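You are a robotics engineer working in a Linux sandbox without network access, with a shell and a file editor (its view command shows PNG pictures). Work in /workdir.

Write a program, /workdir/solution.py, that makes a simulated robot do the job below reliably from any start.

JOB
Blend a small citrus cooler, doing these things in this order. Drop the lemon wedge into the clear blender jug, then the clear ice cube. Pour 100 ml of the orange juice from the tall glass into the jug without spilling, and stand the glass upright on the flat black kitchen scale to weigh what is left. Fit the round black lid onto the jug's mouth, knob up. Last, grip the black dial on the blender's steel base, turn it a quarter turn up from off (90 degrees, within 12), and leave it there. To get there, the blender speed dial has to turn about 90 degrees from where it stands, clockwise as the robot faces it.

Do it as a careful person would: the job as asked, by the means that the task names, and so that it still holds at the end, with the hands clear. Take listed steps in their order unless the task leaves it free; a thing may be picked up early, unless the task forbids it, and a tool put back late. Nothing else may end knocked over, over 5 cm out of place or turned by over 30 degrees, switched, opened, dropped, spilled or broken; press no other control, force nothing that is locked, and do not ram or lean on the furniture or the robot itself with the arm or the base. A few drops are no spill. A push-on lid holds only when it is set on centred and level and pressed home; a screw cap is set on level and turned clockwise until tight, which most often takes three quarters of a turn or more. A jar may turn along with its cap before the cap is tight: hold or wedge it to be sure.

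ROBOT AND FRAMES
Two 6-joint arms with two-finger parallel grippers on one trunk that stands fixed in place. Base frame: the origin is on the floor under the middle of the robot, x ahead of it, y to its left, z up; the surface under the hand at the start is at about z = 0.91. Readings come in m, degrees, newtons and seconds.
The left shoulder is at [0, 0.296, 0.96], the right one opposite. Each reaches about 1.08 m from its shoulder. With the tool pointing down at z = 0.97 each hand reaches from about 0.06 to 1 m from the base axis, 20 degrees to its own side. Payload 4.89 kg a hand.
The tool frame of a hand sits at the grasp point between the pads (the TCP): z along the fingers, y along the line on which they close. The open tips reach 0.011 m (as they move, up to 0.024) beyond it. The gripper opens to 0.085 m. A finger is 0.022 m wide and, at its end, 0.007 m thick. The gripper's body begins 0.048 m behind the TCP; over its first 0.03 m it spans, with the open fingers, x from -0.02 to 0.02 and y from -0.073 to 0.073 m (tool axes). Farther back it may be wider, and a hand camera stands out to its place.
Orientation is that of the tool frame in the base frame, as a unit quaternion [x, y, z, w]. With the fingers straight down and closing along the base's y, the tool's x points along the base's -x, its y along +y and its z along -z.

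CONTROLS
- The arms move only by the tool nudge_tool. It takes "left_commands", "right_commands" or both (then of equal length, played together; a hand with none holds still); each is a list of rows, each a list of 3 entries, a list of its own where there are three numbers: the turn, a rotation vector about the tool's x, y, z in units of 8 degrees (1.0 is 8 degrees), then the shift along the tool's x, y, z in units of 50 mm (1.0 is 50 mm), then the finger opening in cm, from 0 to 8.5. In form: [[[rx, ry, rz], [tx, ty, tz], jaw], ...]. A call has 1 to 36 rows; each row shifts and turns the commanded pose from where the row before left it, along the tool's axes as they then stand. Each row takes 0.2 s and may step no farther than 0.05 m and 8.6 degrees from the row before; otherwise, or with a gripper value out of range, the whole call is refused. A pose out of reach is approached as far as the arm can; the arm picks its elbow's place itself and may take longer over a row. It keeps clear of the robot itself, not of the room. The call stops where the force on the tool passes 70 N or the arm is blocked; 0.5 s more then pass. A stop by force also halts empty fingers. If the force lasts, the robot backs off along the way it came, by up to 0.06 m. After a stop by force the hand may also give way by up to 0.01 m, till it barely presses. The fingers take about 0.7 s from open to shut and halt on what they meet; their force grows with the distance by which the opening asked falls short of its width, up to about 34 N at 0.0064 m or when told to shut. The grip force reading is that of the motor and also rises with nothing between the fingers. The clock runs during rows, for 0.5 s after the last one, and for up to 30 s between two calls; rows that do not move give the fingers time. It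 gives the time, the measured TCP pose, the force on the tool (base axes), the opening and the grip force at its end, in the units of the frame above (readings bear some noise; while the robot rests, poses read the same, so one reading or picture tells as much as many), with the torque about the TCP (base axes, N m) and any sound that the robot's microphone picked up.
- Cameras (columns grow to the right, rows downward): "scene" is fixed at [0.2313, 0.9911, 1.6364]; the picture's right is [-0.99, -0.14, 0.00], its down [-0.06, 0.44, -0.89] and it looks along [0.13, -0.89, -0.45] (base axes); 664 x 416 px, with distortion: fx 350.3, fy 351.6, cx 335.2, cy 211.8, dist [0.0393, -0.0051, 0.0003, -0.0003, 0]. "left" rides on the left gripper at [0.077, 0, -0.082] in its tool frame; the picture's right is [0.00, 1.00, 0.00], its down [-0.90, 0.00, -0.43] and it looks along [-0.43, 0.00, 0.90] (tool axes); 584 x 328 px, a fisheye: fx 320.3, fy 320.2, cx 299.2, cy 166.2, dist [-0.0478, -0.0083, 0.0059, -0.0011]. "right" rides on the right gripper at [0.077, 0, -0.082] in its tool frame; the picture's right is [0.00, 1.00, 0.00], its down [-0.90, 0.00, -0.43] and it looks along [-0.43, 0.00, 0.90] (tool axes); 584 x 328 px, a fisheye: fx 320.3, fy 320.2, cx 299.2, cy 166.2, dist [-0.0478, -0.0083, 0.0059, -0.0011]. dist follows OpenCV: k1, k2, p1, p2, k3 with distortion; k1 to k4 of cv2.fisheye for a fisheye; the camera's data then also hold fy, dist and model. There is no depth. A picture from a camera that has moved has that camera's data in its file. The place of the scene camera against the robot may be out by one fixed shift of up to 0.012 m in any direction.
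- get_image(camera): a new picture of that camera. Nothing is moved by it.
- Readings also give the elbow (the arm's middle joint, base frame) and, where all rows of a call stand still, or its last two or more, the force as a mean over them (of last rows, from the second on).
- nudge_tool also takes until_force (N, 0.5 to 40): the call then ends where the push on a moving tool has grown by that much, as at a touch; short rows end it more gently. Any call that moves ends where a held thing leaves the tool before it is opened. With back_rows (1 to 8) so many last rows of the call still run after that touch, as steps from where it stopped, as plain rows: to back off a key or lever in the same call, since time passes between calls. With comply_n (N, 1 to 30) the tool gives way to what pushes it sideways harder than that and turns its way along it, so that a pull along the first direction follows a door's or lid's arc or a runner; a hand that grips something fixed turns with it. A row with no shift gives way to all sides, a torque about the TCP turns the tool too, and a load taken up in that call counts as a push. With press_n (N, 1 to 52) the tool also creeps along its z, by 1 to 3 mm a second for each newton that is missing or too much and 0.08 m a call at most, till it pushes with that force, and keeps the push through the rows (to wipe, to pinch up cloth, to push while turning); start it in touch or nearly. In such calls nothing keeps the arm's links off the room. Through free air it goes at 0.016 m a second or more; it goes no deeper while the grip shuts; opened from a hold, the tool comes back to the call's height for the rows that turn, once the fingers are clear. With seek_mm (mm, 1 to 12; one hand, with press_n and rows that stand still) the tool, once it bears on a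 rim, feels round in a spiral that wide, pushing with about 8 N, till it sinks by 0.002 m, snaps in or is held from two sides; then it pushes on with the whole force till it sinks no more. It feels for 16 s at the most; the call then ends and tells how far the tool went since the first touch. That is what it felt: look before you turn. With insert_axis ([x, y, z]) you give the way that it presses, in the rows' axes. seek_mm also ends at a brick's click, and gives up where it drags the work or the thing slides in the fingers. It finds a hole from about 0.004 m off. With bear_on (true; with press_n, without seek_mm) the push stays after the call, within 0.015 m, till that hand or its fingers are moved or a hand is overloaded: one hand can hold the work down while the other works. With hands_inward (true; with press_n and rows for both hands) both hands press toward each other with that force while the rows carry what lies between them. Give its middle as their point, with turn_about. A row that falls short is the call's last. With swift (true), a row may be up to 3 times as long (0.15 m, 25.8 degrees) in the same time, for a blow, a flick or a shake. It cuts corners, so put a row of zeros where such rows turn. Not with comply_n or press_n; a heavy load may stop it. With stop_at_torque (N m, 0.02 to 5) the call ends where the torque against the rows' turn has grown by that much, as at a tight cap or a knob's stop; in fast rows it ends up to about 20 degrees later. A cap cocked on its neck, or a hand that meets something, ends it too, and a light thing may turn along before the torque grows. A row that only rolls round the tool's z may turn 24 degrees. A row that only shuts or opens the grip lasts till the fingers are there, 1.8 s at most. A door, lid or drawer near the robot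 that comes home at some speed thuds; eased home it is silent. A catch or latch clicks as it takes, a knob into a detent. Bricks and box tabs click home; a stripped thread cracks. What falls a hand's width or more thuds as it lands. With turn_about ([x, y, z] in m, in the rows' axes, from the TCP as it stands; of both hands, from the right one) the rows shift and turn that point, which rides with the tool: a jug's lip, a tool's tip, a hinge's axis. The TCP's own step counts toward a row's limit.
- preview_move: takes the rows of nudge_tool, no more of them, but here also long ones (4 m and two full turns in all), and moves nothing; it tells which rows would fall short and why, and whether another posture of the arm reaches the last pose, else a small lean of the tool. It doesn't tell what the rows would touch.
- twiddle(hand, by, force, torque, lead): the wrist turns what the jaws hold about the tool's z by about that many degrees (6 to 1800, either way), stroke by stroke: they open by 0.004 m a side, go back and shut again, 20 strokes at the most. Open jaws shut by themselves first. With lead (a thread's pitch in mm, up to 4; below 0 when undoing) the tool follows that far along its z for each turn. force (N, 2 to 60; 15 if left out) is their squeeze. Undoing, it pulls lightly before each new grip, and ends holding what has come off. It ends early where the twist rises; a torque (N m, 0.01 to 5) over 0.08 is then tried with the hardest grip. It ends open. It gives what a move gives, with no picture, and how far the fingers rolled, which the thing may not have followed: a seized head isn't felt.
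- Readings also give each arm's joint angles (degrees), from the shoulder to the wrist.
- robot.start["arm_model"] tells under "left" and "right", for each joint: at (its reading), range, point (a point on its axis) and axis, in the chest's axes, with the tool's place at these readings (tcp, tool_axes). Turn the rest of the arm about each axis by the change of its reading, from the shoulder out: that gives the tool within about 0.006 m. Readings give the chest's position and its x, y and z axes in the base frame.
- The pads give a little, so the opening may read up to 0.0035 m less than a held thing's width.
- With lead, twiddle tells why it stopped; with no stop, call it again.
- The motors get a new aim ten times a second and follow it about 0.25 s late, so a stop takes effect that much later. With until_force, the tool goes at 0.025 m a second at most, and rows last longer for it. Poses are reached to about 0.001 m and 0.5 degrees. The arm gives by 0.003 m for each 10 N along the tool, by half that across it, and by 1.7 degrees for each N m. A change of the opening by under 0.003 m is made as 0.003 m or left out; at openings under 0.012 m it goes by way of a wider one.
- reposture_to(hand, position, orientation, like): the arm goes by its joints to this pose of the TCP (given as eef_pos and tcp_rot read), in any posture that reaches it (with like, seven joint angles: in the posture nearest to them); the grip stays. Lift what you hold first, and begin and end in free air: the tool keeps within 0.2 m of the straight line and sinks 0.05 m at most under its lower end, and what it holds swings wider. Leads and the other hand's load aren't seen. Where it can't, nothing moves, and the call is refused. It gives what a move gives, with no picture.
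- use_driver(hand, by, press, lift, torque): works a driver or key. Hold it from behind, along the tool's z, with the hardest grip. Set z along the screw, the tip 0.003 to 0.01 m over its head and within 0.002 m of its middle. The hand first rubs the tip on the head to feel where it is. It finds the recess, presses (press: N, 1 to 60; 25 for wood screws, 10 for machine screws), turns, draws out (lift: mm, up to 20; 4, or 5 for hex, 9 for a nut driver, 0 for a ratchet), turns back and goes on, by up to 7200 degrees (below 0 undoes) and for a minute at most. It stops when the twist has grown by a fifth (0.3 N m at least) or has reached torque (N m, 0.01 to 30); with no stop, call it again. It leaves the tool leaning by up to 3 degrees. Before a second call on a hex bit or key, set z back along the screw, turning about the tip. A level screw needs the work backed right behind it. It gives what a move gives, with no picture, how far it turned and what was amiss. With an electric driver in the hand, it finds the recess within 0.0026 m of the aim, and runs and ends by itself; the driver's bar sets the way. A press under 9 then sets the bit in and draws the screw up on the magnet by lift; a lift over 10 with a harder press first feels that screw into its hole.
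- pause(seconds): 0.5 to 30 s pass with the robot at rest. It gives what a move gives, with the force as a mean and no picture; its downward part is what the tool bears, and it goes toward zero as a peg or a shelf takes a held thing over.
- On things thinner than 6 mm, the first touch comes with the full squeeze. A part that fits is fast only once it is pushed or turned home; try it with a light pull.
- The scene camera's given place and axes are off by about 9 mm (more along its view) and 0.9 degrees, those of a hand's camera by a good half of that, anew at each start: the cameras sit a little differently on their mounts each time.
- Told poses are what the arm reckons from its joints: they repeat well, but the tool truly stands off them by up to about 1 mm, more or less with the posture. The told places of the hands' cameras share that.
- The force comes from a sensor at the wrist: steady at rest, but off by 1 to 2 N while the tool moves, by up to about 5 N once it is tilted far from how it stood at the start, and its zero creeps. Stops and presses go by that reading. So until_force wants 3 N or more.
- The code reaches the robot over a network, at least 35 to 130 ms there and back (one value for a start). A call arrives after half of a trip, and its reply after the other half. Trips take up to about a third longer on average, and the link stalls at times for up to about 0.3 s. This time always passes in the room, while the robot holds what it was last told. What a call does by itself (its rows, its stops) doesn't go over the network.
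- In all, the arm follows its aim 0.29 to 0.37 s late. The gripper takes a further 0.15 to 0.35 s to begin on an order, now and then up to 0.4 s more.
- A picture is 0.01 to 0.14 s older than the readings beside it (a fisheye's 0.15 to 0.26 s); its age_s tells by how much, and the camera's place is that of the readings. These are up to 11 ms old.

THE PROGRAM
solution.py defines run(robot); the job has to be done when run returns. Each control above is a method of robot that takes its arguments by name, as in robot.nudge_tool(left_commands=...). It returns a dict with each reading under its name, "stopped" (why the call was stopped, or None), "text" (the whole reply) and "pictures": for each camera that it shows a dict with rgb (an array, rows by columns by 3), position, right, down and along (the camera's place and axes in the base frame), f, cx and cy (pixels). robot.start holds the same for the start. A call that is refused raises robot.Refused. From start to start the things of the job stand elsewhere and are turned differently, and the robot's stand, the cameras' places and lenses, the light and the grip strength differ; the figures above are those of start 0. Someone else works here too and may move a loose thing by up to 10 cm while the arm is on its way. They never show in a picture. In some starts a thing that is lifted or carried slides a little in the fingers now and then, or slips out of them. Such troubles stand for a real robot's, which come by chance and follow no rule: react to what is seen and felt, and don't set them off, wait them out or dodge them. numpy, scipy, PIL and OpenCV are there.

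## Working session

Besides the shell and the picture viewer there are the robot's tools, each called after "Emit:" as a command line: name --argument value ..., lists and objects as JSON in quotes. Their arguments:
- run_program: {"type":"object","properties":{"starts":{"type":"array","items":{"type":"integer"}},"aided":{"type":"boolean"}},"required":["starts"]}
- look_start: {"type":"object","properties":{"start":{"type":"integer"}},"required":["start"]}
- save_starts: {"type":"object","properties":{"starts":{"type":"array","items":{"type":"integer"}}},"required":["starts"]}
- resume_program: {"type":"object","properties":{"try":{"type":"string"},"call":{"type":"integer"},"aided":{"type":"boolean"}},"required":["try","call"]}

Start 0 reads:
t: 0.0
left_eef_pos: [0.3684, 0.1215, 1.4747]
left_tcp_rot: [0.0, 1.0, -0.001, 0.001]
left_wrist_force: [0.0, 0.0, 0.0]
left_ft_torque: [0.0, 0.0, 0.0]
left_finger_gap: 0.0853
left_grasp_force: 0.0
left_joint angles: [25.8, 21.0, 0.0, 2.4, 23.4, 90.0, 25.8]
left_elbow: [0.1937, 0.3467, 1.357]
right_eef_pos: [0.347, -0.1733, 1.4758]
right_tcp_rot: [0.0, 1.0, 0.0, 0.0]
right_wrist_force: [0.0, 0.0, 0.0]
right_ft_torque: [0.0, 0.0, 0.0]
right_finger_gap: 0.0853
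right_grasp_force: 0.0
right_joint angles: [20.0, 7.0, 0.0, 24.0, 31.0, 90.0, 19.9]
right_elbow: [0.106, -0.396, 1.382]
chest position: [-0.0, -0.0001, 0.9601]
chest axes: [[1.0, -0.0002, 0.0], [0.0002, 1.0, 0.0], [0.0, 0.0, 1.0]]
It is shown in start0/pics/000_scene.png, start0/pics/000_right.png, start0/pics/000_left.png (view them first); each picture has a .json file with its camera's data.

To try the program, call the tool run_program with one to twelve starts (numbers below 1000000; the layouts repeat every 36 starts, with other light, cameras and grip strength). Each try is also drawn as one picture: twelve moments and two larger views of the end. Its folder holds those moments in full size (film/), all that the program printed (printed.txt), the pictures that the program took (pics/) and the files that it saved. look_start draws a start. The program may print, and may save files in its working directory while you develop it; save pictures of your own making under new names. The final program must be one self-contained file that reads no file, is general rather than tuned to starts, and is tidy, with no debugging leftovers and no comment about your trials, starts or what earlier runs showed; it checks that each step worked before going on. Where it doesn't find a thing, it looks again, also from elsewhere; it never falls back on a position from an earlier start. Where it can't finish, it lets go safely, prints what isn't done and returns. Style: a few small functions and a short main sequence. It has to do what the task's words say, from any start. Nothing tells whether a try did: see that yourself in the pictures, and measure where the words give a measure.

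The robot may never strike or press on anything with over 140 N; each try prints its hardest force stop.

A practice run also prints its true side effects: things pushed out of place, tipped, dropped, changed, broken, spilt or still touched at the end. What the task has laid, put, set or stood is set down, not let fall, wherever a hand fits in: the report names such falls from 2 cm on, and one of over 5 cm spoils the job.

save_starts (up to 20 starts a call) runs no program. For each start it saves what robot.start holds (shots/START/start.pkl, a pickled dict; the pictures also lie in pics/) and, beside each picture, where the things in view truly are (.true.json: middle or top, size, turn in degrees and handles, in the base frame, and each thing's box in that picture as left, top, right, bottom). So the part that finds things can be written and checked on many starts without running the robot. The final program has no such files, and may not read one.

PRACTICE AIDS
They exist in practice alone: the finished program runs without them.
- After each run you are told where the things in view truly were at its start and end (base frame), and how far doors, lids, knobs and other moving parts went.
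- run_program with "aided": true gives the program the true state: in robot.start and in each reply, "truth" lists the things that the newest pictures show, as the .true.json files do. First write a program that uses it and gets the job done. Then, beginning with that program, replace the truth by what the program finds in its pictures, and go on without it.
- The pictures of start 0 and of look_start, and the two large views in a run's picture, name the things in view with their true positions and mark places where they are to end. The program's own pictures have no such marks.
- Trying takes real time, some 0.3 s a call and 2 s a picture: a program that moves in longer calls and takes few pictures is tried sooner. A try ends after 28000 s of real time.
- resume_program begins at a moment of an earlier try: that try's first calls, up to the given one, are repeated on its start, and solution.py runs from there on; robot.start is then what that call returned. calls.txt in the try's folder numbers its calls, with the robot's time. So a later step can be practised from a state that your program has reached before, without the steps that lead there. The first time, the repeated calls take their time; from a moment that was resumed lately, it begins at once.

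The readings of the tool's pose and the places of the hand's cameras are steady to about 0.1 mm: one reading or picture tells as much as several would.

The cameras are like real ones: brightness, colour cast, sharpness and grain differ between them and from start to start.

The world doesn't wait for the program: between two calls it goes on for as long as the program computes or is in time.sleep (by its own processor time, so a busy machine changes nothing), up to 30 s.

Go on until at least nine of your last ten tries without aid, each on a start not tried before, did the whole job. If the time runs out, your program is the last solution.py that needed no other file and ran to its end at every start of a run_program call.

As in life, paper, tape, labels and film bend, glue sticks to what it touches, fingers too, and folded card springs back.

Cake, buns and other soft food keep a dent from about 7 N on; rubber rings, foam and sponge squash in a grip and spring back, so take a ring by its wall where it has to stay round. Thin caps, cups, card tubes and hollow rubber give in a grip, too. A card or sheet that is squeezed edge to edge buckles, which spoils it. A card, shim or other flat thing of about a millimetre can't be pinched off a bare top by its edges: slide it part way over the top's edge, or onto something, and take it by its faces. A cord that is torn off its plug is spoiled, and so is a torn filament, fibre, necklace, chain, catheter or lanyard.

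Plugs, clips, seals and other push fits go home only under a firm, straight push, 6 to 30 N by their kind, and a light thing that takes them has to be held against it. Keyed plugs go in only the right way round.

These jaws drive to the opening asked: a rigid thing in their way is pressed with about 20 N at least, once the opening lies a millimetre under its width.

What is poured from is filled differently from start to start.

```bash
cd /workdir; ls -laR . | head -50; cat start0/pics/*.json; nproc; free -g; python3 -c "import cv2, scipy, numpy; print(cv2.__version__, scipy.__version__, numpy.__version__)"; pip list 2>/dev/null
```

```text
.:
total 16
drwxr-xr-x  4 agent agent 4096 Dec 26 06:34 .
drwxr-xr-x 22 root  root  4096 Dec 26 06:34 ..
drwxr-xr-x  2 agent agent 4096 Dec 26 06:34 pics
drwxr-xr-x  3 agent agent 4096 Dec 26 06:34 start0

./pics:
total 8
drwxr-xr-x 2 agent agent 4096 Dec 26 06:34 .
drwxr-xr-x 4 agent agent 4096 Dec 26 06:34 ..

./start0:
total 12
drwxr-xr-x 3 agent agent 4096 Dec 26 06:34 .
drwxr-xr-x 4 agent agent 4096 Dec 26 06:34 ..
drwxr-xr-x 2 agent agent 4096 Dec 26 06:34 pics

./start0/pics:
total 928
drwxr-xr-x 2 agent agent   4096 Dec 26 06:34 .
drwxr-xr-x 3 agent agent   4096 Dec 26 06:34 ..
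-rw-r--r-- 1 agent agent    274 Jan  1  1970 000_left.json
-rw-r--r-- 1 agent agent 299423 Jan  1  1970 000_left.png
-rw-r--r-- 1 agent agent    275 Jan  1  1970 000_right.json
-rw-r--r-- 1 agent agent 245861 Jan  1  1970 000_right.png
-rw-r--r-- 1 agent agent    278 Jan  1  1970 000_scene.json
-rw-r--r-- 1 agent agent 375034 Jan  1  1970 000_scene.png
{"position": [0.2921, 0.1222, 1.5564], "right": [0.0004, 1.0, -0.0025], "down": [0.9022, 0.0007, 0.4314], "along": [0.4314, -0.0024, -0.9022], "f": 320.3, "cx": 299.2, "cy": 166.2, "fy": 320.2, "dist": [-0.0478, -0.0083, 0.0059, -0.0011], "model": "fisheye", "age_s": 0.207}{"position": [0.2703, -0.1726, 1.5563], "right": [-0.0003, 1.0, -0.0017], "down": [0.9026, 0.001, 0.4303], "along": [0.4303, -0.0014, -0.9026], "f": 320.3, "cx": 299.2, "cy": 166.2, "fy": 320.2, "dist": [-0.0478, -0.0083, 0.0059, -0.0011], "model": "fisheye", "age_s": 0.225}{"position": [0.2313, 0.9911, 1.6364], "right": [-0.9897, -0.1432, 0.0], "down": [-0.0639, 0.4416, -0.8949], "along": [0.1282, -0.8857, -0.4462], "f": 350.3, "cx": 335.2, "cy": 211.8, "fy": 351.6, "dist": [0.0393, -0.0051, 0.0003, -0.0003, 0], "model": "radial", "age_s": 0.038}2
               total        used        free      shared  buff/cache   available
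Mem:               3           0           3           0           0           3
Swap:              0           0           0
4.12.0 1.16.1 2.3.5
```

View /workdir/start0/pics/000_scene.png

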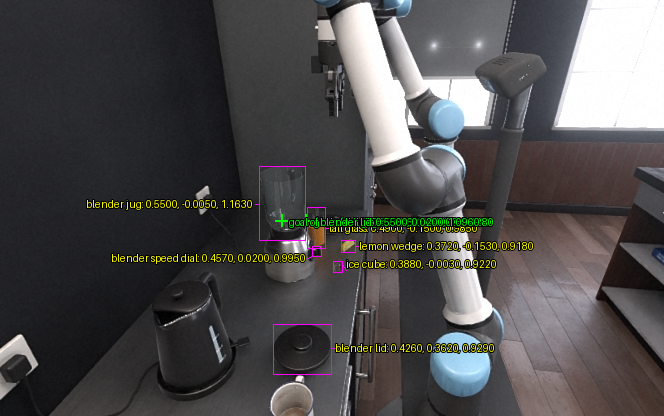

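View /workdir/start0/pics/000_right.png

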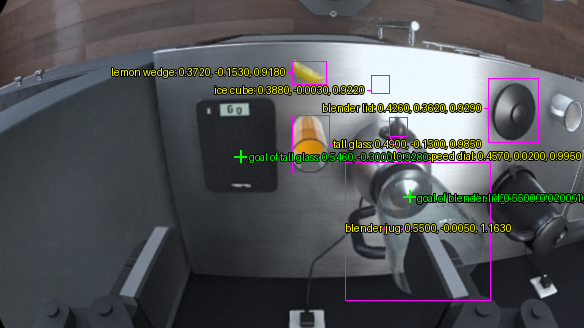

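View /workdir/start0/pics/000_left.png

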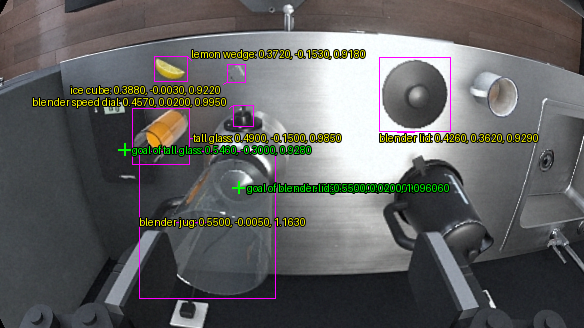

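Emit:
save_starts --starts '[0,1,2,3,4,5,6,7,8,9,10,11,12,13,14,15,16,17,18,19]'

```text
shots/0: start.pkl, pics/000_scene.true.json, pics/000_right.true.json, pics/000_left.true.json
shots/1: start.pkl, pics/000_scene.true.json, pics/000_right.true.json, pics/000_left.true.json
shots/2: start.pkl, pics/000_scene.true.json, pics/000_right.true.json, pics/000_left.true.json
shots/3: start.pkl, pics/000_scene.true.json, pics/000_right.true.json, pics/000_left.true.json
shots/4: start.pkl, pics/000_scene.true.json, pics/000_right.true.json, pics/000_left.true.json
shots/5: start.pkl, pics/000_scene.true.json, pics/000_right.true.json, pics/000_left.true.json
shots/6: start.pkl, pics/000_scene.true.json, pics/000_right.true.json, pics/000_left.true.json
shots/7: start.pkl, pics/000_scene.true.json, pics/000_right.true.json, pics/000_left.true.json
shots/8: start.pkl, pics/000_scene.true.json, pics/000_right.true.json, pics/000_left.true.json
shots/9: start.pkl, pics/000_scene.true.json, pics/000_right.true.json, pics/000_left.true.json
shots/10: start.pkl, pics/000_scene.true.json, pics/000_right.true.json, pics/000_left.true.json
shots/11: start.pkl, pics/000_scene.true.json, pics/000_right.true.json, pics/000_left.true.json
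shots/12: start.pkl, pics/000_scene.true.json, pics/000_right.true.json, pics/000_left.true.json
shots/13: start.pkl, pics/000_scene.true.json, pics/000_right.true.json, pics/000_left.true.json
shots/14: start.pkl, pics/000_scene.true.json, pics/000_right.true.json, pics/000_left.true.json
shots/15: start.pkl, pics/000_scene.true.json, pics/000_right.true.json, pics/000_left.true.json
shots/16: start.pkl, pics/000_scene.true.json, pics/000_right.true.json, pics/000_left.true.json
shots/17: start.pkl, pics/000_scene.true.json, pics/000_right.true.json, pics/000_left.true.json
shots/18: start.pkl, pics/000_scene.true.json, pics/000_right.true.json, pics/000_left.true.json
shots/19: start.pkl, pics/000_scene.true.json, pics/000_right.true.json, pics/000_left.true.json
```

Emit:
save_starts --starts '[20,21,22,23,24,25,26,27,28,29,30,31,32,33,34,35]'

```text
shots/20: start.pkl, pics/000_scene.true.json, pics/000_right.true.json, pics/000_left.true.json
shots/21: start.pkl, pics/000_scene.true.json, pics/000_right.true.json, pics/000_left.true.json
shots/22: start.pkl, pics/000_scene.true.json, pics/000_right.true.json, pics/000_left.true.json
shots/23: start.pkl, pics/000_scene.true.json, pics/000_right.true.json, pics/000_left.true.json
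shots/24: start.pkl, pics/000_scene.true.json, pics/000_right.true.json, pics/000_left.true.json
shots/25: start.pkl, pics/000_scene.true.json, pics/000_right.true.json, pics/000_left.true.json
shots/26: start.pkl, pics/000_scene.true.json, pics/000_right.true.json, pics/000_left.true.json
shots/27: start.pkl, pics/000_scene.true.json, pics/000_right.true.json, pics/000_left.true.json
shots/28: start.pkl, pics/000_scene.true.json, pics/000_right.true.json, pics/000_left.true.json
shots/29: start.pkl, pics/000_scene.true.json, pics/000_right.true.json, pics/000_left.true.json
shots/30: start.pkl, pics/000_scene.true.json, pics/000_right.true.json, pics/000_left.true.json
shots/31: start.pkl, pics/000_scene.true.json, pics/000_right.true.json, pics/000_left.true.json
shots/32: start.pkl, pics/000_scene.true.json, pics/000_right.true.json, pics/000_left.true.json
shots/33: start.pkl, pics/000_scene.true.json, pics/000_right.true.json, pics/000_left.true.json
shots/34: start.pkl, pics/000_scene.true.json, pics/000_right.true.json, pics/000_left.true.json
shots/35: start.pkl, pics/000_scene.true.json, pics/000_right.true.json, pics/000_left.true.json
```

```bash
cd /workdir; ls shots/0 shots/0/pics; cat shots/0/pics/000_scene.true.json; echo; cat shots/0/pics/000_right.true.json; python3 -c "
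import pickle
s=pickle.load(open('shots/0/start.pkl','rb'))
for k,v in s.items():
    if k=='pictures':
        for c,p in v.items(): print(c,{a:(b if a!='rgb' else b.shape) for a,b in p.items()})
    else: print(k,':',v)
"
```

```text
shots/0:
pics
start.pkl

shots/0/pics:
000_left.json
000_left.png
000_left.true.json
000_right.json
000_right.png
000_right.true.json
000_scene.json
000_scene.png
000_scene.true.json
{"time_s": 0.0, "things": [{"name": "lemon wedge", "centre": [0.372, -0.153, 0.918], "corners": [[0.391, -0.129, 0.911], [0.381, -0.117, 0.911], [0.346, -0.179, 0.911], [0.361, -0.181, 0.911]], "top_z": 0.935, "box": [341, 240, 355, 252]}, {"name": "blender jug", "centre": [0.55, -0.005, 1.163], "size": [0.19, 0.136, 0.205], "yaw": -90.0, "tilt": 0, "foot_top_z": [1.06, 1.265], "handles": [[0.55, -0.088, 1.187]], "box": [259, 166, 305, 240]}, {"name": "ice cube", "centre": [0.388, -0.003, 0.922], "size": [0.025, 0.025, 0.025], "yaw": 29.0, "tilt": 0, "foot_top_z": [0.91, 0.935], "box": [333, 261, 342, 272]}, {"name": "tall glass", "centre": [0.49, -0.15, 0.985], "size": [0.064, 0.062, 0.15], "yaw": -90.0, "tilt": 0, "foot_top_z": [0.91, 1.06], "box": [307, 207, 325, 248]}, {"name": "kitchen scale pan", "top": [0.546, -0.3, 0.928], "size": [0.146, 0.14], "yaw": -90.0}, {"name": "blender lid", "centre": [0.426, 0.362, 0.929], "size": [0.148, 0.144, 0.039], "yaw": -26.0, "tilt": 0, "foot_top_z": [0.91, 0.949], "handles": [[0.426, 0.362, 0.943]], "box": [273, 324, 331, 374]}, {"name": "blender speed dial", "centre": [0.457, 0.02, 0.995], "handles": [[0.458, 0.02, 0.995]], "moves": "turns", "axis": [1.0, 0.0, -0.06], "pivot": [0.469, 0.02, 0.994], "now": 0.0, "shut_open": [0.0, 120.0], "box": [312, 246, 321, 256]}]}
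{"time_s": 0.0, "things": [{"name": "lemon wedge", "centre": [0.372, -0.153, 0.918], "corners": [[0.391, -0.129, 0.911], [0.381, -0.117, 0.911], [0.346, -0.179, 0.911], [0.361, -0.181, 0.911]], "top_z": 0.935, "box": [292, 61, 326, 84]}, {"name": "blender jug", "centre": [0.55, -0.005, 1.163], "size": [0.19, 0.136, 0.205], "yaw": -90.0, "tilt": 0, "foot_top_z": [1.06, 1.265], "handles": [[0.55, -0.088, 1.187]], "box": [345, 162, 490, 300]}, {"name": "ice cube", "centre": [0.388, -0.003, 0.922], "size": [0.025, 0.025, 0.025], "yaw": 29.0, "tilt": 0, "foot_top_z": [0.91, 0.935], "box": [371, 75, 389, 93]}, {"name": "tall glass", "centre": [0.49, -0.15, 0.985], "size": [0.064, 0.062, 0.15], "yaw": -90.0, "tilt": 0, "foot_top_z": [0.91, 1.06], "box": [292, 115, 329, 173]}, {"name": "kitchen scale pan", "top": [0.546, -0.3, 0.928], "size": [0.146, 0.14], "yaw": -90.0}, {"name": "blender lid", "centre": [0.426, 0.362, 0.929], "size": [0.148, 0.144, 0.039], "yaw": -26.0, "tilt": 0, "foot_top_z": [0.91, 0.949], "handles": [[0.426, 0.362, 0.943]], "box": [488, 78, 538, 142]}, {"name": "blender speed dial", "centre": [0.457, 0.02, 0.995], "handles": [[0.458, 0.02, 0.995]], "moves": "turns", "axis": [1.0, 0.0, -0.06], "pivot": [0.469, 0.02, 0.994], "now": 0.0, "shut_open": [0.0, 120.0], "box": [389, 117, 407, 136]}]}stopped : None
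text : t: 0.0
left_eef_pos: [0.3684, 0.1215, 1.4747]
left_tcp_rot: [0.0, 1.0, -0.001, 0.001]
left_wrist_force: [0.0, 0.0, 0.0]
left_ft_torque: [0.0, 0.0, 0.0]
left_finger_gap: 0.0853
left_grasp_force: 0.0
left_joint angles: [25.8, 21.0, 0.0, 2.4, 23.4, 90.0, 25.8]
left_elbow: [0.1937, 0.3467, 1.357]
right_eef_pos: [0.347, -0.1733, 1.4758]
right_tcp_rot: [0.0, 1.0, 0.0, 0.0]
right_wrist_force: [0.0, 0.0, 0.0]
right_ft_torque: [0.0, 0.0, 0.0]
right_finger_gap: 0.0853
right_grasp_force: 0.0
right_joint angles: [20.0, 7.0, 0.0, 24.0, 31.0, 90.0, 19.9]
right_elbow: [0.106, -0.396, 1.382]
chest position: [-0.0, -0.0001, 0.9601]
chest axes: [[1.0, -0.0002, 0.0], [0.0002, 1.0, 0.0], [0.0, 0.0, 1.0]]
t : 0.0
left_eef_pos : [0.3684, 0.1215, 1.4747]
left_tcp_rot : [0.0, 1.0, -0.001, 0.001]
left_wrist_force : [0.0, 0.0, 0.0]
left_ft_torque : [0.0, 0.0, 0.0]
left_finger_gap : 0.0853
left_grasp_force : 0.0
left_joint angles : [25.8, 21.0, 0.0, 2.4, 23.4, 90.0, 25.8]
left_elbow : [0.1937, 0.3467, 1.357]
right_eef_pos : [0.347, -0.1733, 1.4758]
right_tcp_rot : [0.0, 1.0, 0.0, 0.0]
right_wrist_force : [0.0, 0.0, 0.0]
right_ft_torque : [0.0, 0.0, 0.0]
right_finger_gap : 0.0853
right_grasp_force : 0.0
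right_joint angles : [20.0, 7.0, 0.0, 24.0, 31.0, 90.0, 19.9]
right_elbow : [0.106, -0.396, 1.382]
chest position : [-0.0, -0.0001, 0.9601]
chest axes : [[1.0, -0.0002, 0.0], [0.0002, 1.0, 0.0], [0.0, 0.0, 1.0]]
scene {'position': array([0.2313, 0.9911, 1.6364]), 'right': array([-0.9897, -0.1432,  0.    ]), 'down': array([-0.0639,  0.4416, -0.8949]), 'along': array([ 0.1282, -0.8857, -0.4462]), 'f': 350.3, 'cx': 335.2, 'cy': 211.8, 'fy': 351.6, 'dist': array([ 0.0393, -0.0051,  0.0003, -0.0003,  0.    ]), 'model': 'radial', 'age_s': 0.038, 'rgb': (416, 664, 3)}
right {'position': array([ 0.2703, -0.1726,  1.5563]), 'right': array([-3.0e-04,  1.0e+00, -1.7e-03]), 'down': array([0.9026, 0.001 , 0.4303]), 'along': array([ 0.4303, -0.0014, -0.9026]), 'f': 320.3, 'cx': 299.2, 'cy': 166.2, 'fy': 320.2, 'dist': array([-0.0478, -0.0083,  0.0059, -0.0011]), 'model': 'fisheye', 'age_s': 0.225, 'rgb': (328, 584, 3)}
left {'position': array([0.2921, 0.1222, 1.5564]), 'right': array([ 4.0e-04,  1.0e+00, -2.5e-03]), 'down': array([9.022e-01, 7.000e-04, 4.314e-01]), 'along': array([ 0.4314, -0.0024, -0.9022]), 'f': 320.3, 'cx': 299.2, 'cy': 166.2, 'fy': 320.2, 'dist': array([-0.0478, -0.0083,  0.0059, -0.0011]), 'model': 'fisheye', 'age_s': 0.207, 'rgb': (328, 584, 3)}
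arm_model : {'left': {'at': [25.85, 20.96, 0.0, 2.36, 23.41, 89.98, 25.81], 'range': [[-170.0, 170.0], [-95.0, 112.0], [0.0, 0.0], [2.0, 164.0], [-66.0, 273.0], [-170.0, 170.0], [-175.0, 175.0]], 'point': [[0.06, 0.42, 0.0], [-0.0002, 0.2958, 0.0], [-0.0002, 0.2958, 0.0], [0.1938, 0.3474, 0.3969], [0.3335, 0.2797, 0.7568], [0.2781, 0.1654, 0.7568], [0.3682, 0.1218, 0.657]], 'axis': [[0.0, 0.0, -1.0], [0.4359, 0.9, 0.0], [0.0, 0.0, 0.0], [0.4359, 0.9, 0.0], [-0.4359, -0.9, 0.0], [0.9, -0.4359, 0.0015], [-0.0012, 0.001, 1.0]], 'slides': [False, False, False, False, False, False, False], 'tcp': [0.3684, 0.1216, 0.5149], 'tool_axes': [[-1.0, 0.0006, -0.0012], [0.0006, 1.0, -0.001], [0.0012, -0.001, -1.0]]}, 'right': {'at': [19.96, 7.02, 0.0, 24.03, 31.05, 90.02, 19.95], 'range': [[-170.0, 170.0], [-95.0, 112.0], [0.0, 0.0], [2.0, 164.0], [-66.0, 273.0], [-170.0, 170.0], [-175.0, 175.0]], 'point': [[0.06, -0.42, 0.0], [0.0129, -0.2903, 0.0], [0.0129, -0.2903, 0.0], [0.1064, -0.3957, 0.4218], [0.2964, -0.3267, 0.7577], [0.2531, -0.2073, 0.7577], [0.3471, -0.1732, 0.6577]], 'axis': [[0.0, 0.0, 1.0], [-0.3413, 0.94, 0.0], [0.0, 0.0, 0.0], [-0.3413, 0.94, 0.0], [0.3413, -0.94, 0.0], [-0.94, -0.3413, 0.0], [0.0001, -0.0003, -1.0]], 'slides': [False, False, False, False, False, False, False], 'tcp': [0.3471, -0.1733, 0.5156], 'tool_axes': [[-1.0, -0.0001, -0.0001], [-0.0001, 1.0, -0.0003], [0.0001, -0.0003, -1.0]]}}
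```

```bash
cd /workdir; mkdir -p dev; cat > dev/tab.py <<'E'
import json,pickle,glob,numpy as np
for s in range(36):
    T={}
    for c in ['scene','left','right']:
        for t in json.load(open(f'shots/{s}/pics/000_{c}.true.json'))['things']:
            T.setdefault(t['name'],t)
    st=pickle.load(open(f'shots/{s}/start.pkl','rb'))
    print(s,'L',st['left_eef_pos'],'R',st['right_eef_pos'],'scene',st['pictures']['scene']['position'], 'chest',st['chest position'])
    for n,t in T.items():
        print('    ',n,{k:v for k,v in t.items() if k not in('name','box','tilt','moves','shut_open','now','corners')})
E
python3 dev/tab.py > dev/tab.txt; head -100 dev/tab.txt
```

```text
0 L [0.3684, 0.1215, 1.4747] R [0.347, -0.1733, 1.4758] scene [0.2313 0.9911 1.6364] chest [-0.0, -0.0001, 0.9601]
     lemon wedge {'centre': [0.372, -0.153, 0.918], 'top_z': 0.935}
     blender jug {'centre': [0.55, -0.005, 1.163], 'size': [0.19, 0.136, 0.205], 'yaw': -90.0, 'foot_top_z': [1.06, 1.265], 'handles': [[0.55, -0.088, 1.187]]}
     ice cube {'centre': [0.388, -0.003, 0.922], 'size': [0.025, 0.025, 0.025], 'yaw': 29.0, 'foot_top_z': [0.91, 0.935]}
     tall glass {'centre': [0.49, -0.15, 0.985], 'size': [0.064, 0.062, 0.15], 'yaw': -90.0, 'foot_top_z': [0.91, 1.06]}
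     kitchen scale pan {'top': [0.546, -0.3, 0.928], 'size': [0.146, 0.14], 'yaw': -90.0}
     blender lid {'centre': [0.426, 0.362, 0.929], 'size': [0.148, 0.144, 0.039], 'yaw': -26.0, 'foot_top_z': [0.91, 0.949], 'handles': [[0.426, 0.362, 0.943]]}
     blender speed dial {'centre': [0.457, 0.02, 0.995], 'handles': [[0.458, 0.02, 0.995]], 'axis': [1.0, 0.0, -0.06], 'pivot': [0.469, 0.02, 0.994]}
1 L [0.36, 0.1449, 1.4756] R [0.3552, -0.1568, 1.4758] scene [0.1661 1.0299 1.4254] chest [-0.0001, -0.0002, 0.9601]
     lemon wedge {'centre': [0.402, -0.11, 0.918], 'top_z': 0.935}
     blender jug {'centre': [0.6, -0.005, 1.163], 'size': [0.19, 0.136, 0.205], 'yaw': -90.0, 'foot_top_z': [1.06, 1.265], 'handles': [[0.6, -0.088, 1.187]]}
     ice cube {'centre': [0.435, 0.264, 0.922], 'size': [0.025, 0.025, 0.025], 'yaw': -87.0, 'foot_top_z': [0.91, 0.935]}
     tall glass {'centre': [0.409, -0.191, 0.985], 'size': [0.064, 0.062, 0.15], 'yaw': 105.0, 'foot_top_z': [0.91, 1.06]}
     kitchen scale pan {'top': [0.596, -0.3, 0.928], 'size': [0.146, 0.14], 'yaw': -90.0}
     blender lid {'centre': [0.426, 0.376, 0.929], 'size': [0.148, 0.144, 0.039], 'yaw': 79.0, 'foot_top_z': [0.91, 0.949], 'handles': [[0.426, 0.376, 0.943]]}
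     blender speed dial {'centre': [0.507, 0.02, 0.995], 'handles': [[0.508, 0.02, 0.995]], 'axis': [1.0, 0.0, -0.06], 'pivot': [0.519, 0.02, 0.994]}
2 L [0.3619, 0.14, 1.4756] R [0.3832, -0.2821, 1.2296] scene [0.326  0.9714 1.5058] chest [-0.0001, 0.0001, 0.96]
     lemon wedge {'centre': [0.388, -0.198, 0.918], 'top_z': 0.935}
     blender jug {'centre': [0.6, 0.045, 1.163], 'size': [0.19, 0.136, 0.205], 'yaw': -90.0, 'foot_top_z': [1.06, 1.265], 'handles': [[0.6, -0.038, 1.187]]}
     ice cube {'centre': [0.401, 0.355, 0.922], 'size': [0.025, 0.025, 0.025], 'yaw': 43.0, 'foot_top_z': [0.91, 0.935]}
     tall glass {'centre': [0.46, -0.081, 0.985], 'size': [0.064, 0.062, 0.15], 'yaw': 84.0, 'foot_top_z': [0.91, 1.06]}
     kitchen scale pan {'top': [0.596, -0.25, 0.928], 'size': [0.146, 0.14], 'yaw': -90.0}
     blender lid {'centre': [0.418, 0.139, 0.929], 'size': [0.148, 0.144, 0.039], 'yaw': 1.0, 'foot_top_z': [0.91, 0.949], 'handles': [[0.418, 0.139, 0.943]]}
     blender speed dial {'centre': [0.507, 0.07, 0.995], 'handles': [[0.508, 0.07, 0.995]], 'axis': [1.0, 0.0, -0.06], 'pivot': [0.519, 0.07, 0.994]}
     kitchen scale tare button {'centre': [0.492, -0.305, 0.929], 'handles': [[0.492, -0.305, 0.931]], 'axis': [0.0, 0.0, -1.0]}
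     kitchen scale {'centre': [0.578, -0.25, 0.919], 'size': [0.17, 0.22, 0.018], 'yaw': -90.0, 'foot_top_z': [0.91, 0.928]}
3 L [0.3525, 0.1616, 1.4754] R [0.3573, -0.1537, 1.4754] scene [-0.2009  1.4944  1.8374] chest [-0.0, 0.0001, 0.96]
     lemon wedge {'centre': [0.503, -0.026, 0.918], 'top_z': 0.935}
     blender jug {'centre': [0.65, -0.005, 1.163], 'size': [0.19, 0.136, 0.205], 'yaw': -90.0, 'foot_top_z': [1.06, 1.265], 'handles': [[0.65, -0.088, 1.187]]}
     ice cube {'centre': [0.504, 0.072, 0.922], 'size': [0.025, 0.025, 0.025], 'yaw': -116.0, 'foot_top_z': [0.91, 0.935]}
     tall glass {'centre': [0.59, -0.15, 0.985], 'size': [0.064, 0.062, 0.15], 'yaw': -90.0, 'foot_top_z': [0.91, 1.06]}
     kitchen scale pan {'top': [0.646, -0.3, 0.928], 'size': [0.146, 0.14], 'yaw': -90.0}
     blender lid {'centre': [0.509, 0.247, 0.929], 'size': [0.148, 0.144, 0.039], 'yaw': -138.0, 'foot_top_z': [0.91, 0.949], 'handles': [[0.509, 0.247, 0.943]]}
     blender speed dial {'centre': [0.557, 0.02, 0.995], 'handles': [[0.558, 0.02, 0.995]], 'axis': [1.0, 0.0, -0.06], 'pivot': [0.569, 0.02, 0.994]}
4 L [0.3258, 0.2106, 1.4755] R [0.3833, -0.2821, 1.2297] scene [0.0922 1.3187 1.66  ] chest [0.0, -0.0002, 0.9601]
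     lemon wedge {'centre': [0.442, -0.17, 0.918], 'top_z': 0.935}
     blender jug {'centre': [0.65, 0.095, 1.163], 'size': [0.19, 0.136, 0.205], 'yaw': -90.0, 'foot_top_z': [1.06, 1.265], 'handles': [[0.65, 0.012, 1.187]]}
     ice cube {'centre': [0.513, 0.099, 0.922], 'size': [0.025, 0.025, 0.025], 'yaw': -83.0, 'foot_top_z': [0.91, 0.935]}
     tall glass {'centre': [0.524, -0.028, 0.985], 'size': [0.064, 0.062, 0.15], 'yaw': -142.0, 'foot_top_z': [0.91, 1.06]}
     kitchen scale pan {'top': [0.646, -0.2, 0.928], 'size': [0.146, 0.14], 'yaw': -90.0}
     blender lid {'centre': [0.52, 0.364, 0.929], 'size': [0.148, 0.144, 0.039], 'yaw': -118.0, 'foot_top_z': [0.91, 0.949], 'handles': [[0.52, 0.364, 0.943]]}
     blender speed dial {'centre': [0.557, 0.12, 0.995], 'handles': [[0.558, 0.12, 0.995]], 'axis': [1.0, 0.0, -0.06], 'pivot': [0.569, 0.12, 0.994]}
     kitchen scale tare button {'centre': [0.542, -0.255, 0.929], 'handles': [[0.542, -0.255, 0.931]], 'axis': [0.0, 0.0, -1.0]}
     kitchen scale {'centre': [0.628, -0.2, 0.919], 'size': [0.17, 0.22, 0.018], 'yaw': -90.0, 'foot_top_z': [0.91, 0.928]}
5 L [0.3606, 0.1433, 1.4755] R [0.3488, -0.1717, 1.4752] scene [0.1485 0.9341 1.4281] chest [0.0002, -0.0002, 0.9601]
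     lemon wedge {'centre': [0.368, -0.086, 0.918], 'top_z': 0.935}
     blender jug {'centre': [0.55, -0.005, 1.163], 'size': [0.19, 0.136, 0.205], 'yaw': -90.0, 'foot_top_z': [1.06, 1.265], 'handles': [[0.55, -0.088, 1.187]]}
     ice cube {'centre': [0.385, 0.11, 0.922], 'size': [0.025, 0.025, 0.025], 'yaw': -62.0, 'foot_top_z': [0.91, 0.935]}
     tall glass {'centre': [0.49, -0.15, 0.985], 'size': [0.064, 0.062, 0.15], 'yaw': -90.0, 'foot_top_z': [0.91, 1.06]}
     kitchen scale pan {'top': [0.546, -0.3, 0.928], 'size': [0.146, 0.14], 'yaw': -90.0}
     blender lid {'centre': [0.454, 0.249, 0.929], 'size': [0.148, 0.144, 0.039], 'yaw': 107.0, 'foot_top_z': [0.91, 0.949], 'handles': [[0.454, 0.249, 0.943]]}
     blender speed dial {'centre': [0.457, 0.02, 0.995], 'handles': [[0.458, 0.02, 0.995]], 'axis': [1.0, 0.0, -0.06], 'pivot': [0.469, 0.02, 0.994]}
6 L [0.3681, 0.1215, 1.4753] R [0.3534, -0.1605, 1.4757] scene [0.2079 0.8619 1.5979] chest [-0.0, -0.0001, 0.9598]
     lemon wedge {'centre': [0.442, -0.07, 0.918], 'top_z': 0.935}
     blender jug {'centre': [0.6, -0.005, 1.163], 'size': [0.19, 0.136, 0.205], 'yaw': -90.0, 'foot_top_z': [1.06, 1.265], 'handles': [[0.6, -0.088, 1.187]]}
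     ice cube {'centre': [0.501, 0.289, 0.922], 'size': [0.025, 0.025, 0.025], 'yaw': -150.0, 'foot_top_z': [0.91, 0.935]}
     tall glass {'centre': [0.576, -0.156, 0.985], 'size': [0.064, 0.062, 0.15], 'yaw': 152.0, 'foot_top_z': [0.91, 1.06]}
     kitchen scale pan {'top': [0.596, -0.3, 0.928], 'size': [0.146, 0.14], 'yaw': -90.0}
     blender lid {'centre': [0.48, 0.15, 0.929], 'size': [0.148, 0.144, 0.039], 'yaw': -90.0, 'foot_top_z': [0.91, 0.949], 'handles': [[0.48, 0.15, 0.943]]}
     blender speed dial {'centre': [0.507, 0.02, 0.995], 'handles': [[0.508, 0.02, 0.995]], 'axis': [1.0, 0.0, -0.06], 'pivot': [0.519, 0.02, 0.994]}
7 L [0.3611, 0.1413, 1.4761] R [0.352, -0.1622, 1.4755] scene [0.2812 0.9517 1.589 ] chest [-0.0002, -0.0, 0.96]
     lemon wedge {'centre': [0.385, -0.018, 0.918], 'top_z': 0.935}
     blender jug {'centre': [0.6, 0.045, 1.163], 'size': [0.19, 0.136, 0.205], 'yaw': -90.0, 'foot_top_z': [1.06, 1.265], 'handles': [[0.6, -0.038, 1.187]]}
     ice cube {'centre': [0.481, -0.025, 0.922], 'size': [0.025, 0.025, 0.025], 'yaw': 149.0, 'foot_top_z': [0.91, 0.935]}
     tall glass {'centre': [0.403, -0.145, 0.985], 'size': [0.064, 0.062, 0.15], 'yaw': 6.0, 'foot_top_z': [0.91, 1.06]}
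     kitchen scale pan {'top': [0.596, -0.25, 0.928], 'size': [0.146, 0.14], 'yaw': -90.0}
     blender lid {'centre': [0.5, 0.287, 0.929], 'size': [0.148, 0.144, 0.039], 'yaw': 67.0, 'foot_top_z': [0.91, 0.949], 'handles': [[0.5, 0.287, 0.943]]}
     blender speed dial {'centre': [0.507, 0.07, 0.995], 'handles': [[0.508, 0.07, 0.995]], 'axis': [1.0, 0.0, -0.06], 'pivot': [0.519, 0.07, 0.994]}
8 L [0.3361, 0.1936, 1.4756] R [0.3733, -0.2021, 1.2294] scene [0.1862 0.9341 1.5079] chest [0.0001, -0.0001, 0.96]
     lemon wedge {'centre': [0.34, -0.012, 0.918], 'top_z': 0.935}
     blender jug {'centre': [0.55, 0.045, 1.163], 'size': [0.19, 0.136, 0.205], 'yaw': -90.0, 'foot_top_z': [1.06, 1.265], 'handles': [[0.55, -0.038, 1.187]]}
     ice cube {'centre': [0.537, 0.203, 0.922], 'size': [0.025, 0.025, 0.025], 'yaw': -43.0, 'foot_top_z': [0.91, 0.935]}
     tall glass {'centre': [0.46, -0.108, 0.985], 'size': [0.064, 0.062, 0.15], 'yaw': 80.0, 'foot_top_z': [0.91, 1.06]}
     kitchen scale pan {'top': [0.546, -0.25, 0.928], 'size': [0.146, 0.14], 'yaw': -90.0}
     blender lid {'centre': [0.383, 0.27, 0.929], 'size': [0.148, 0.144, 0.039], 'yaw': 180.0, 'foot_top_z': [0.91, 0.949], 'handles': [[0.383, 0.27, 0.943]]}
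     blender speed dial {'centre': [0.457, 0.07, 0.995], 'handles': [[0.458, 0.07, 0.995]], 'axis': [1.0, 0.0, -0.06], 'pivot': [0.469, 0.07, 0.994]}
     kitchen scale tare button {'centre': [0.442, -0.305, 0.929], 'handles': [[0.442, -0.305, 0.931]], 'axis': [0.0, 0.0, -1.0]}
     kitchen scale {'centre': [0.528, -0.25, 0.919], 'size': [0.17, 0.22, 0.018], 'yaw': -90.0, 'foot_top_z': [0.91, 0.928]}
     blender drive {'centre': [0.55, 0.07, 1.056], 'axis': [0.0, 0.0, 1.0], 'pivot': [0.55, 0.07, 1.061]}
     blender {'centre': [0.55, 0.07, 0.985], 'size': [0.17, 0.17, 0.15], 'yaw': -90.0, 'foot_top_z': [0.91, 1.06]}
9 L [0.3495, 0.1679, 1.4757] R [0.3643, -0.1339, 1.4755] scene [-0.0346  0.8816  1.6606] chest [-0.0001, 0.0001, 0.9599]
     lemon wedge {'centre': [0.621, -0.138, 0.918], 'top_z': 0.935}
     blender jug {'centre': [0.6, -0.005, 1.163], 'size': [0.19, 0.136, 0.205], 'yaw': -90.0, 'foot_top_z': [1.06, 1.265], 'handles': [[0.6, -0.088, 1.187]]}
     ice cube {'centre': [0.424, 0.207, 0.922], 'size': [0.025, 0.025, 0.025], 'yaw': 68.0, 'foot_top_z': [0.91, 0.935]}
     tall glass {'centre': [0.458, -0.053, 0.985], 'size': [0.064, 0.062, 0.15], 'yaw': -139.0, 'foot_top_z': [0.91, 1.06]}
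     kitchen scale pan {'top': [0.596, -0.3, 0.928], 'size': [0.146, 0.14], 'yaw': -90.0}
     blender lid {'centre': [0.471, 0.357, 0.929], 'size': [0.148, 0.144, 0.039], 'yaw': -55.0, 'foot_top_z': [0.91, 0.949], 'handles': [[0.471, 0.357, 0.943]]}
     blender speed dial {'centre': [0.507, 0.02, 0.995], 'handles': [[0.508, 0.02, 0.995]], 'axis': [1.0, 0.0, -0.06], 'pivot': [0.519, 0.02, 0.994]}
10 L [0.3521, 0.1622, 1.4759] R [0.3595, -0.1465, 1.4757] scene [0.2149 0.9428 1.5847] chest [0.0, 0.0, 0.9598]
     lemon wedge {'centre': [0.492, 0.033, 0.918], 'top_z': 0.935}
     blender jug {'centre': [0.65, 0.045, 1.163], 'size': [0.19, 0.136, 0.205], 'yaw': -90.0, 'foot_top_z': [1.06, 1.265], 'handles': [[0.65, -0.038, 1.187]]}
     ice cube {'centre': [0.425, 0.018, 0.922], 'size': [0.025, 0.025, 0.025], 'yaw': -35.0, 'foot_top_z': [0.91, 0.935]}
     tall glass {'centre': [0.447, -0.145, 0.985], 'size': [0.064, 0.062, 0.15], 'yaw': 18.0, 'foot_top_z': [0.91, 1.06]}
     kitchen scale pan {'top': [0.646, -0.25, 0.928], 'size': [0.146, 0.14], 'yaw': -90.0}
     blender lid {'centre': [0.482, 0.291, 0.929], 'size': [0.148, 0.144, 0.039], 'yaw': 126.0, 'foot_top_z': [0.91, 0.949], 'handles': [[0.482, 0.291, 0.943]]}
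     blender speed dial {'centre': [0.557, 0.07, 0.995], 'handles': [[0.558, 0.07, 0.995]], 'axis': [1.0, 0.0, -0.06], 'pivot': [0.569, 0.07, 0.994]}
11 L [0.3433, 0.1815, 1.4762] R [0.3833, -0.2819, 1.2299] scene [-0.0632  0.7835  1.5778] chest [0.0, -0.0001, 0.96]
     lemon wedge {'centre': [0.42, -0.041, 0.918], 'top_z': 0.935}
     blender jug {'centre': [0.6, 0.095, 1.163], 'size': [0.19, 0.136, 0.205], 'yaw': -90.0, 'foot_top_z': [1.06, 1.265], 'handles': [[0.6, 0.012, 1.187]]}
     ice cube {'centre': [0.599, 0.304, 0.922], 'size': [0.025, 0.025, 0.025], 'yaw': 124.0, 'foot_top_z': [0.91, 0.935]}
```

```bash
cd /workdir; cat > dev/mont.py <<'E'
import sys,cv2,numpy as np
def mont(files,out,cols,scale=1.0,labels=None):
    ims=[cv2.imread(f) if isinstance(f,str) else f for f in files]
    ims=[cv2.resize(i,None,fx=scale,fy=scale,interpolation=cv2.INTER_CUBIC if scale>1 else cv2.INTER_AREA) for i in ims]
    h=max(i.shape[0] for i in ims);w=max(i.shape[1] for i in ims)
    rows=(len(ims)+cols-1)//cols
    M=np.zeros((rows*h,cols*w,3),np.uint8)
    for k,i in enumerate(ims):
        i=i.copy()
        if labels: cv2.putText(i,str(labels[k]),(4,14),0,0.5,(0,255,255),1)
        M[k//cols*h:k//cols*h+i.shape[0],k%cols*w:k%cols*w+i.shape[1]]=i
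    cv2.imwrite(out,M)
if __name__=='__main__':
    mont(sys.argv[4:],sys.argv[1],int(sys.argv[2]),float(sys.argv[3]),[f[-24:] for f in sys.argv[4:]])
E
python3 -c "
import sys;sys.path.insert(0,'dev')
from mont import mont
for k in range(6):
    f=[f'shots/{s}/pics/000_{c}.png' for s in range(6*k,6*k+6) for c in ['right','left','scene']]
    import cv2
    ims=[cv2.imread(x) for x in f]
    ims=[cv2.resize(i,(524,328)) if i.shape[0]!=328 else i for i in ims]
    mont(ims,f'dev/m{k}.png',3,1.0,[x[6:] for x in f])
"
```

```text
(no output)
```

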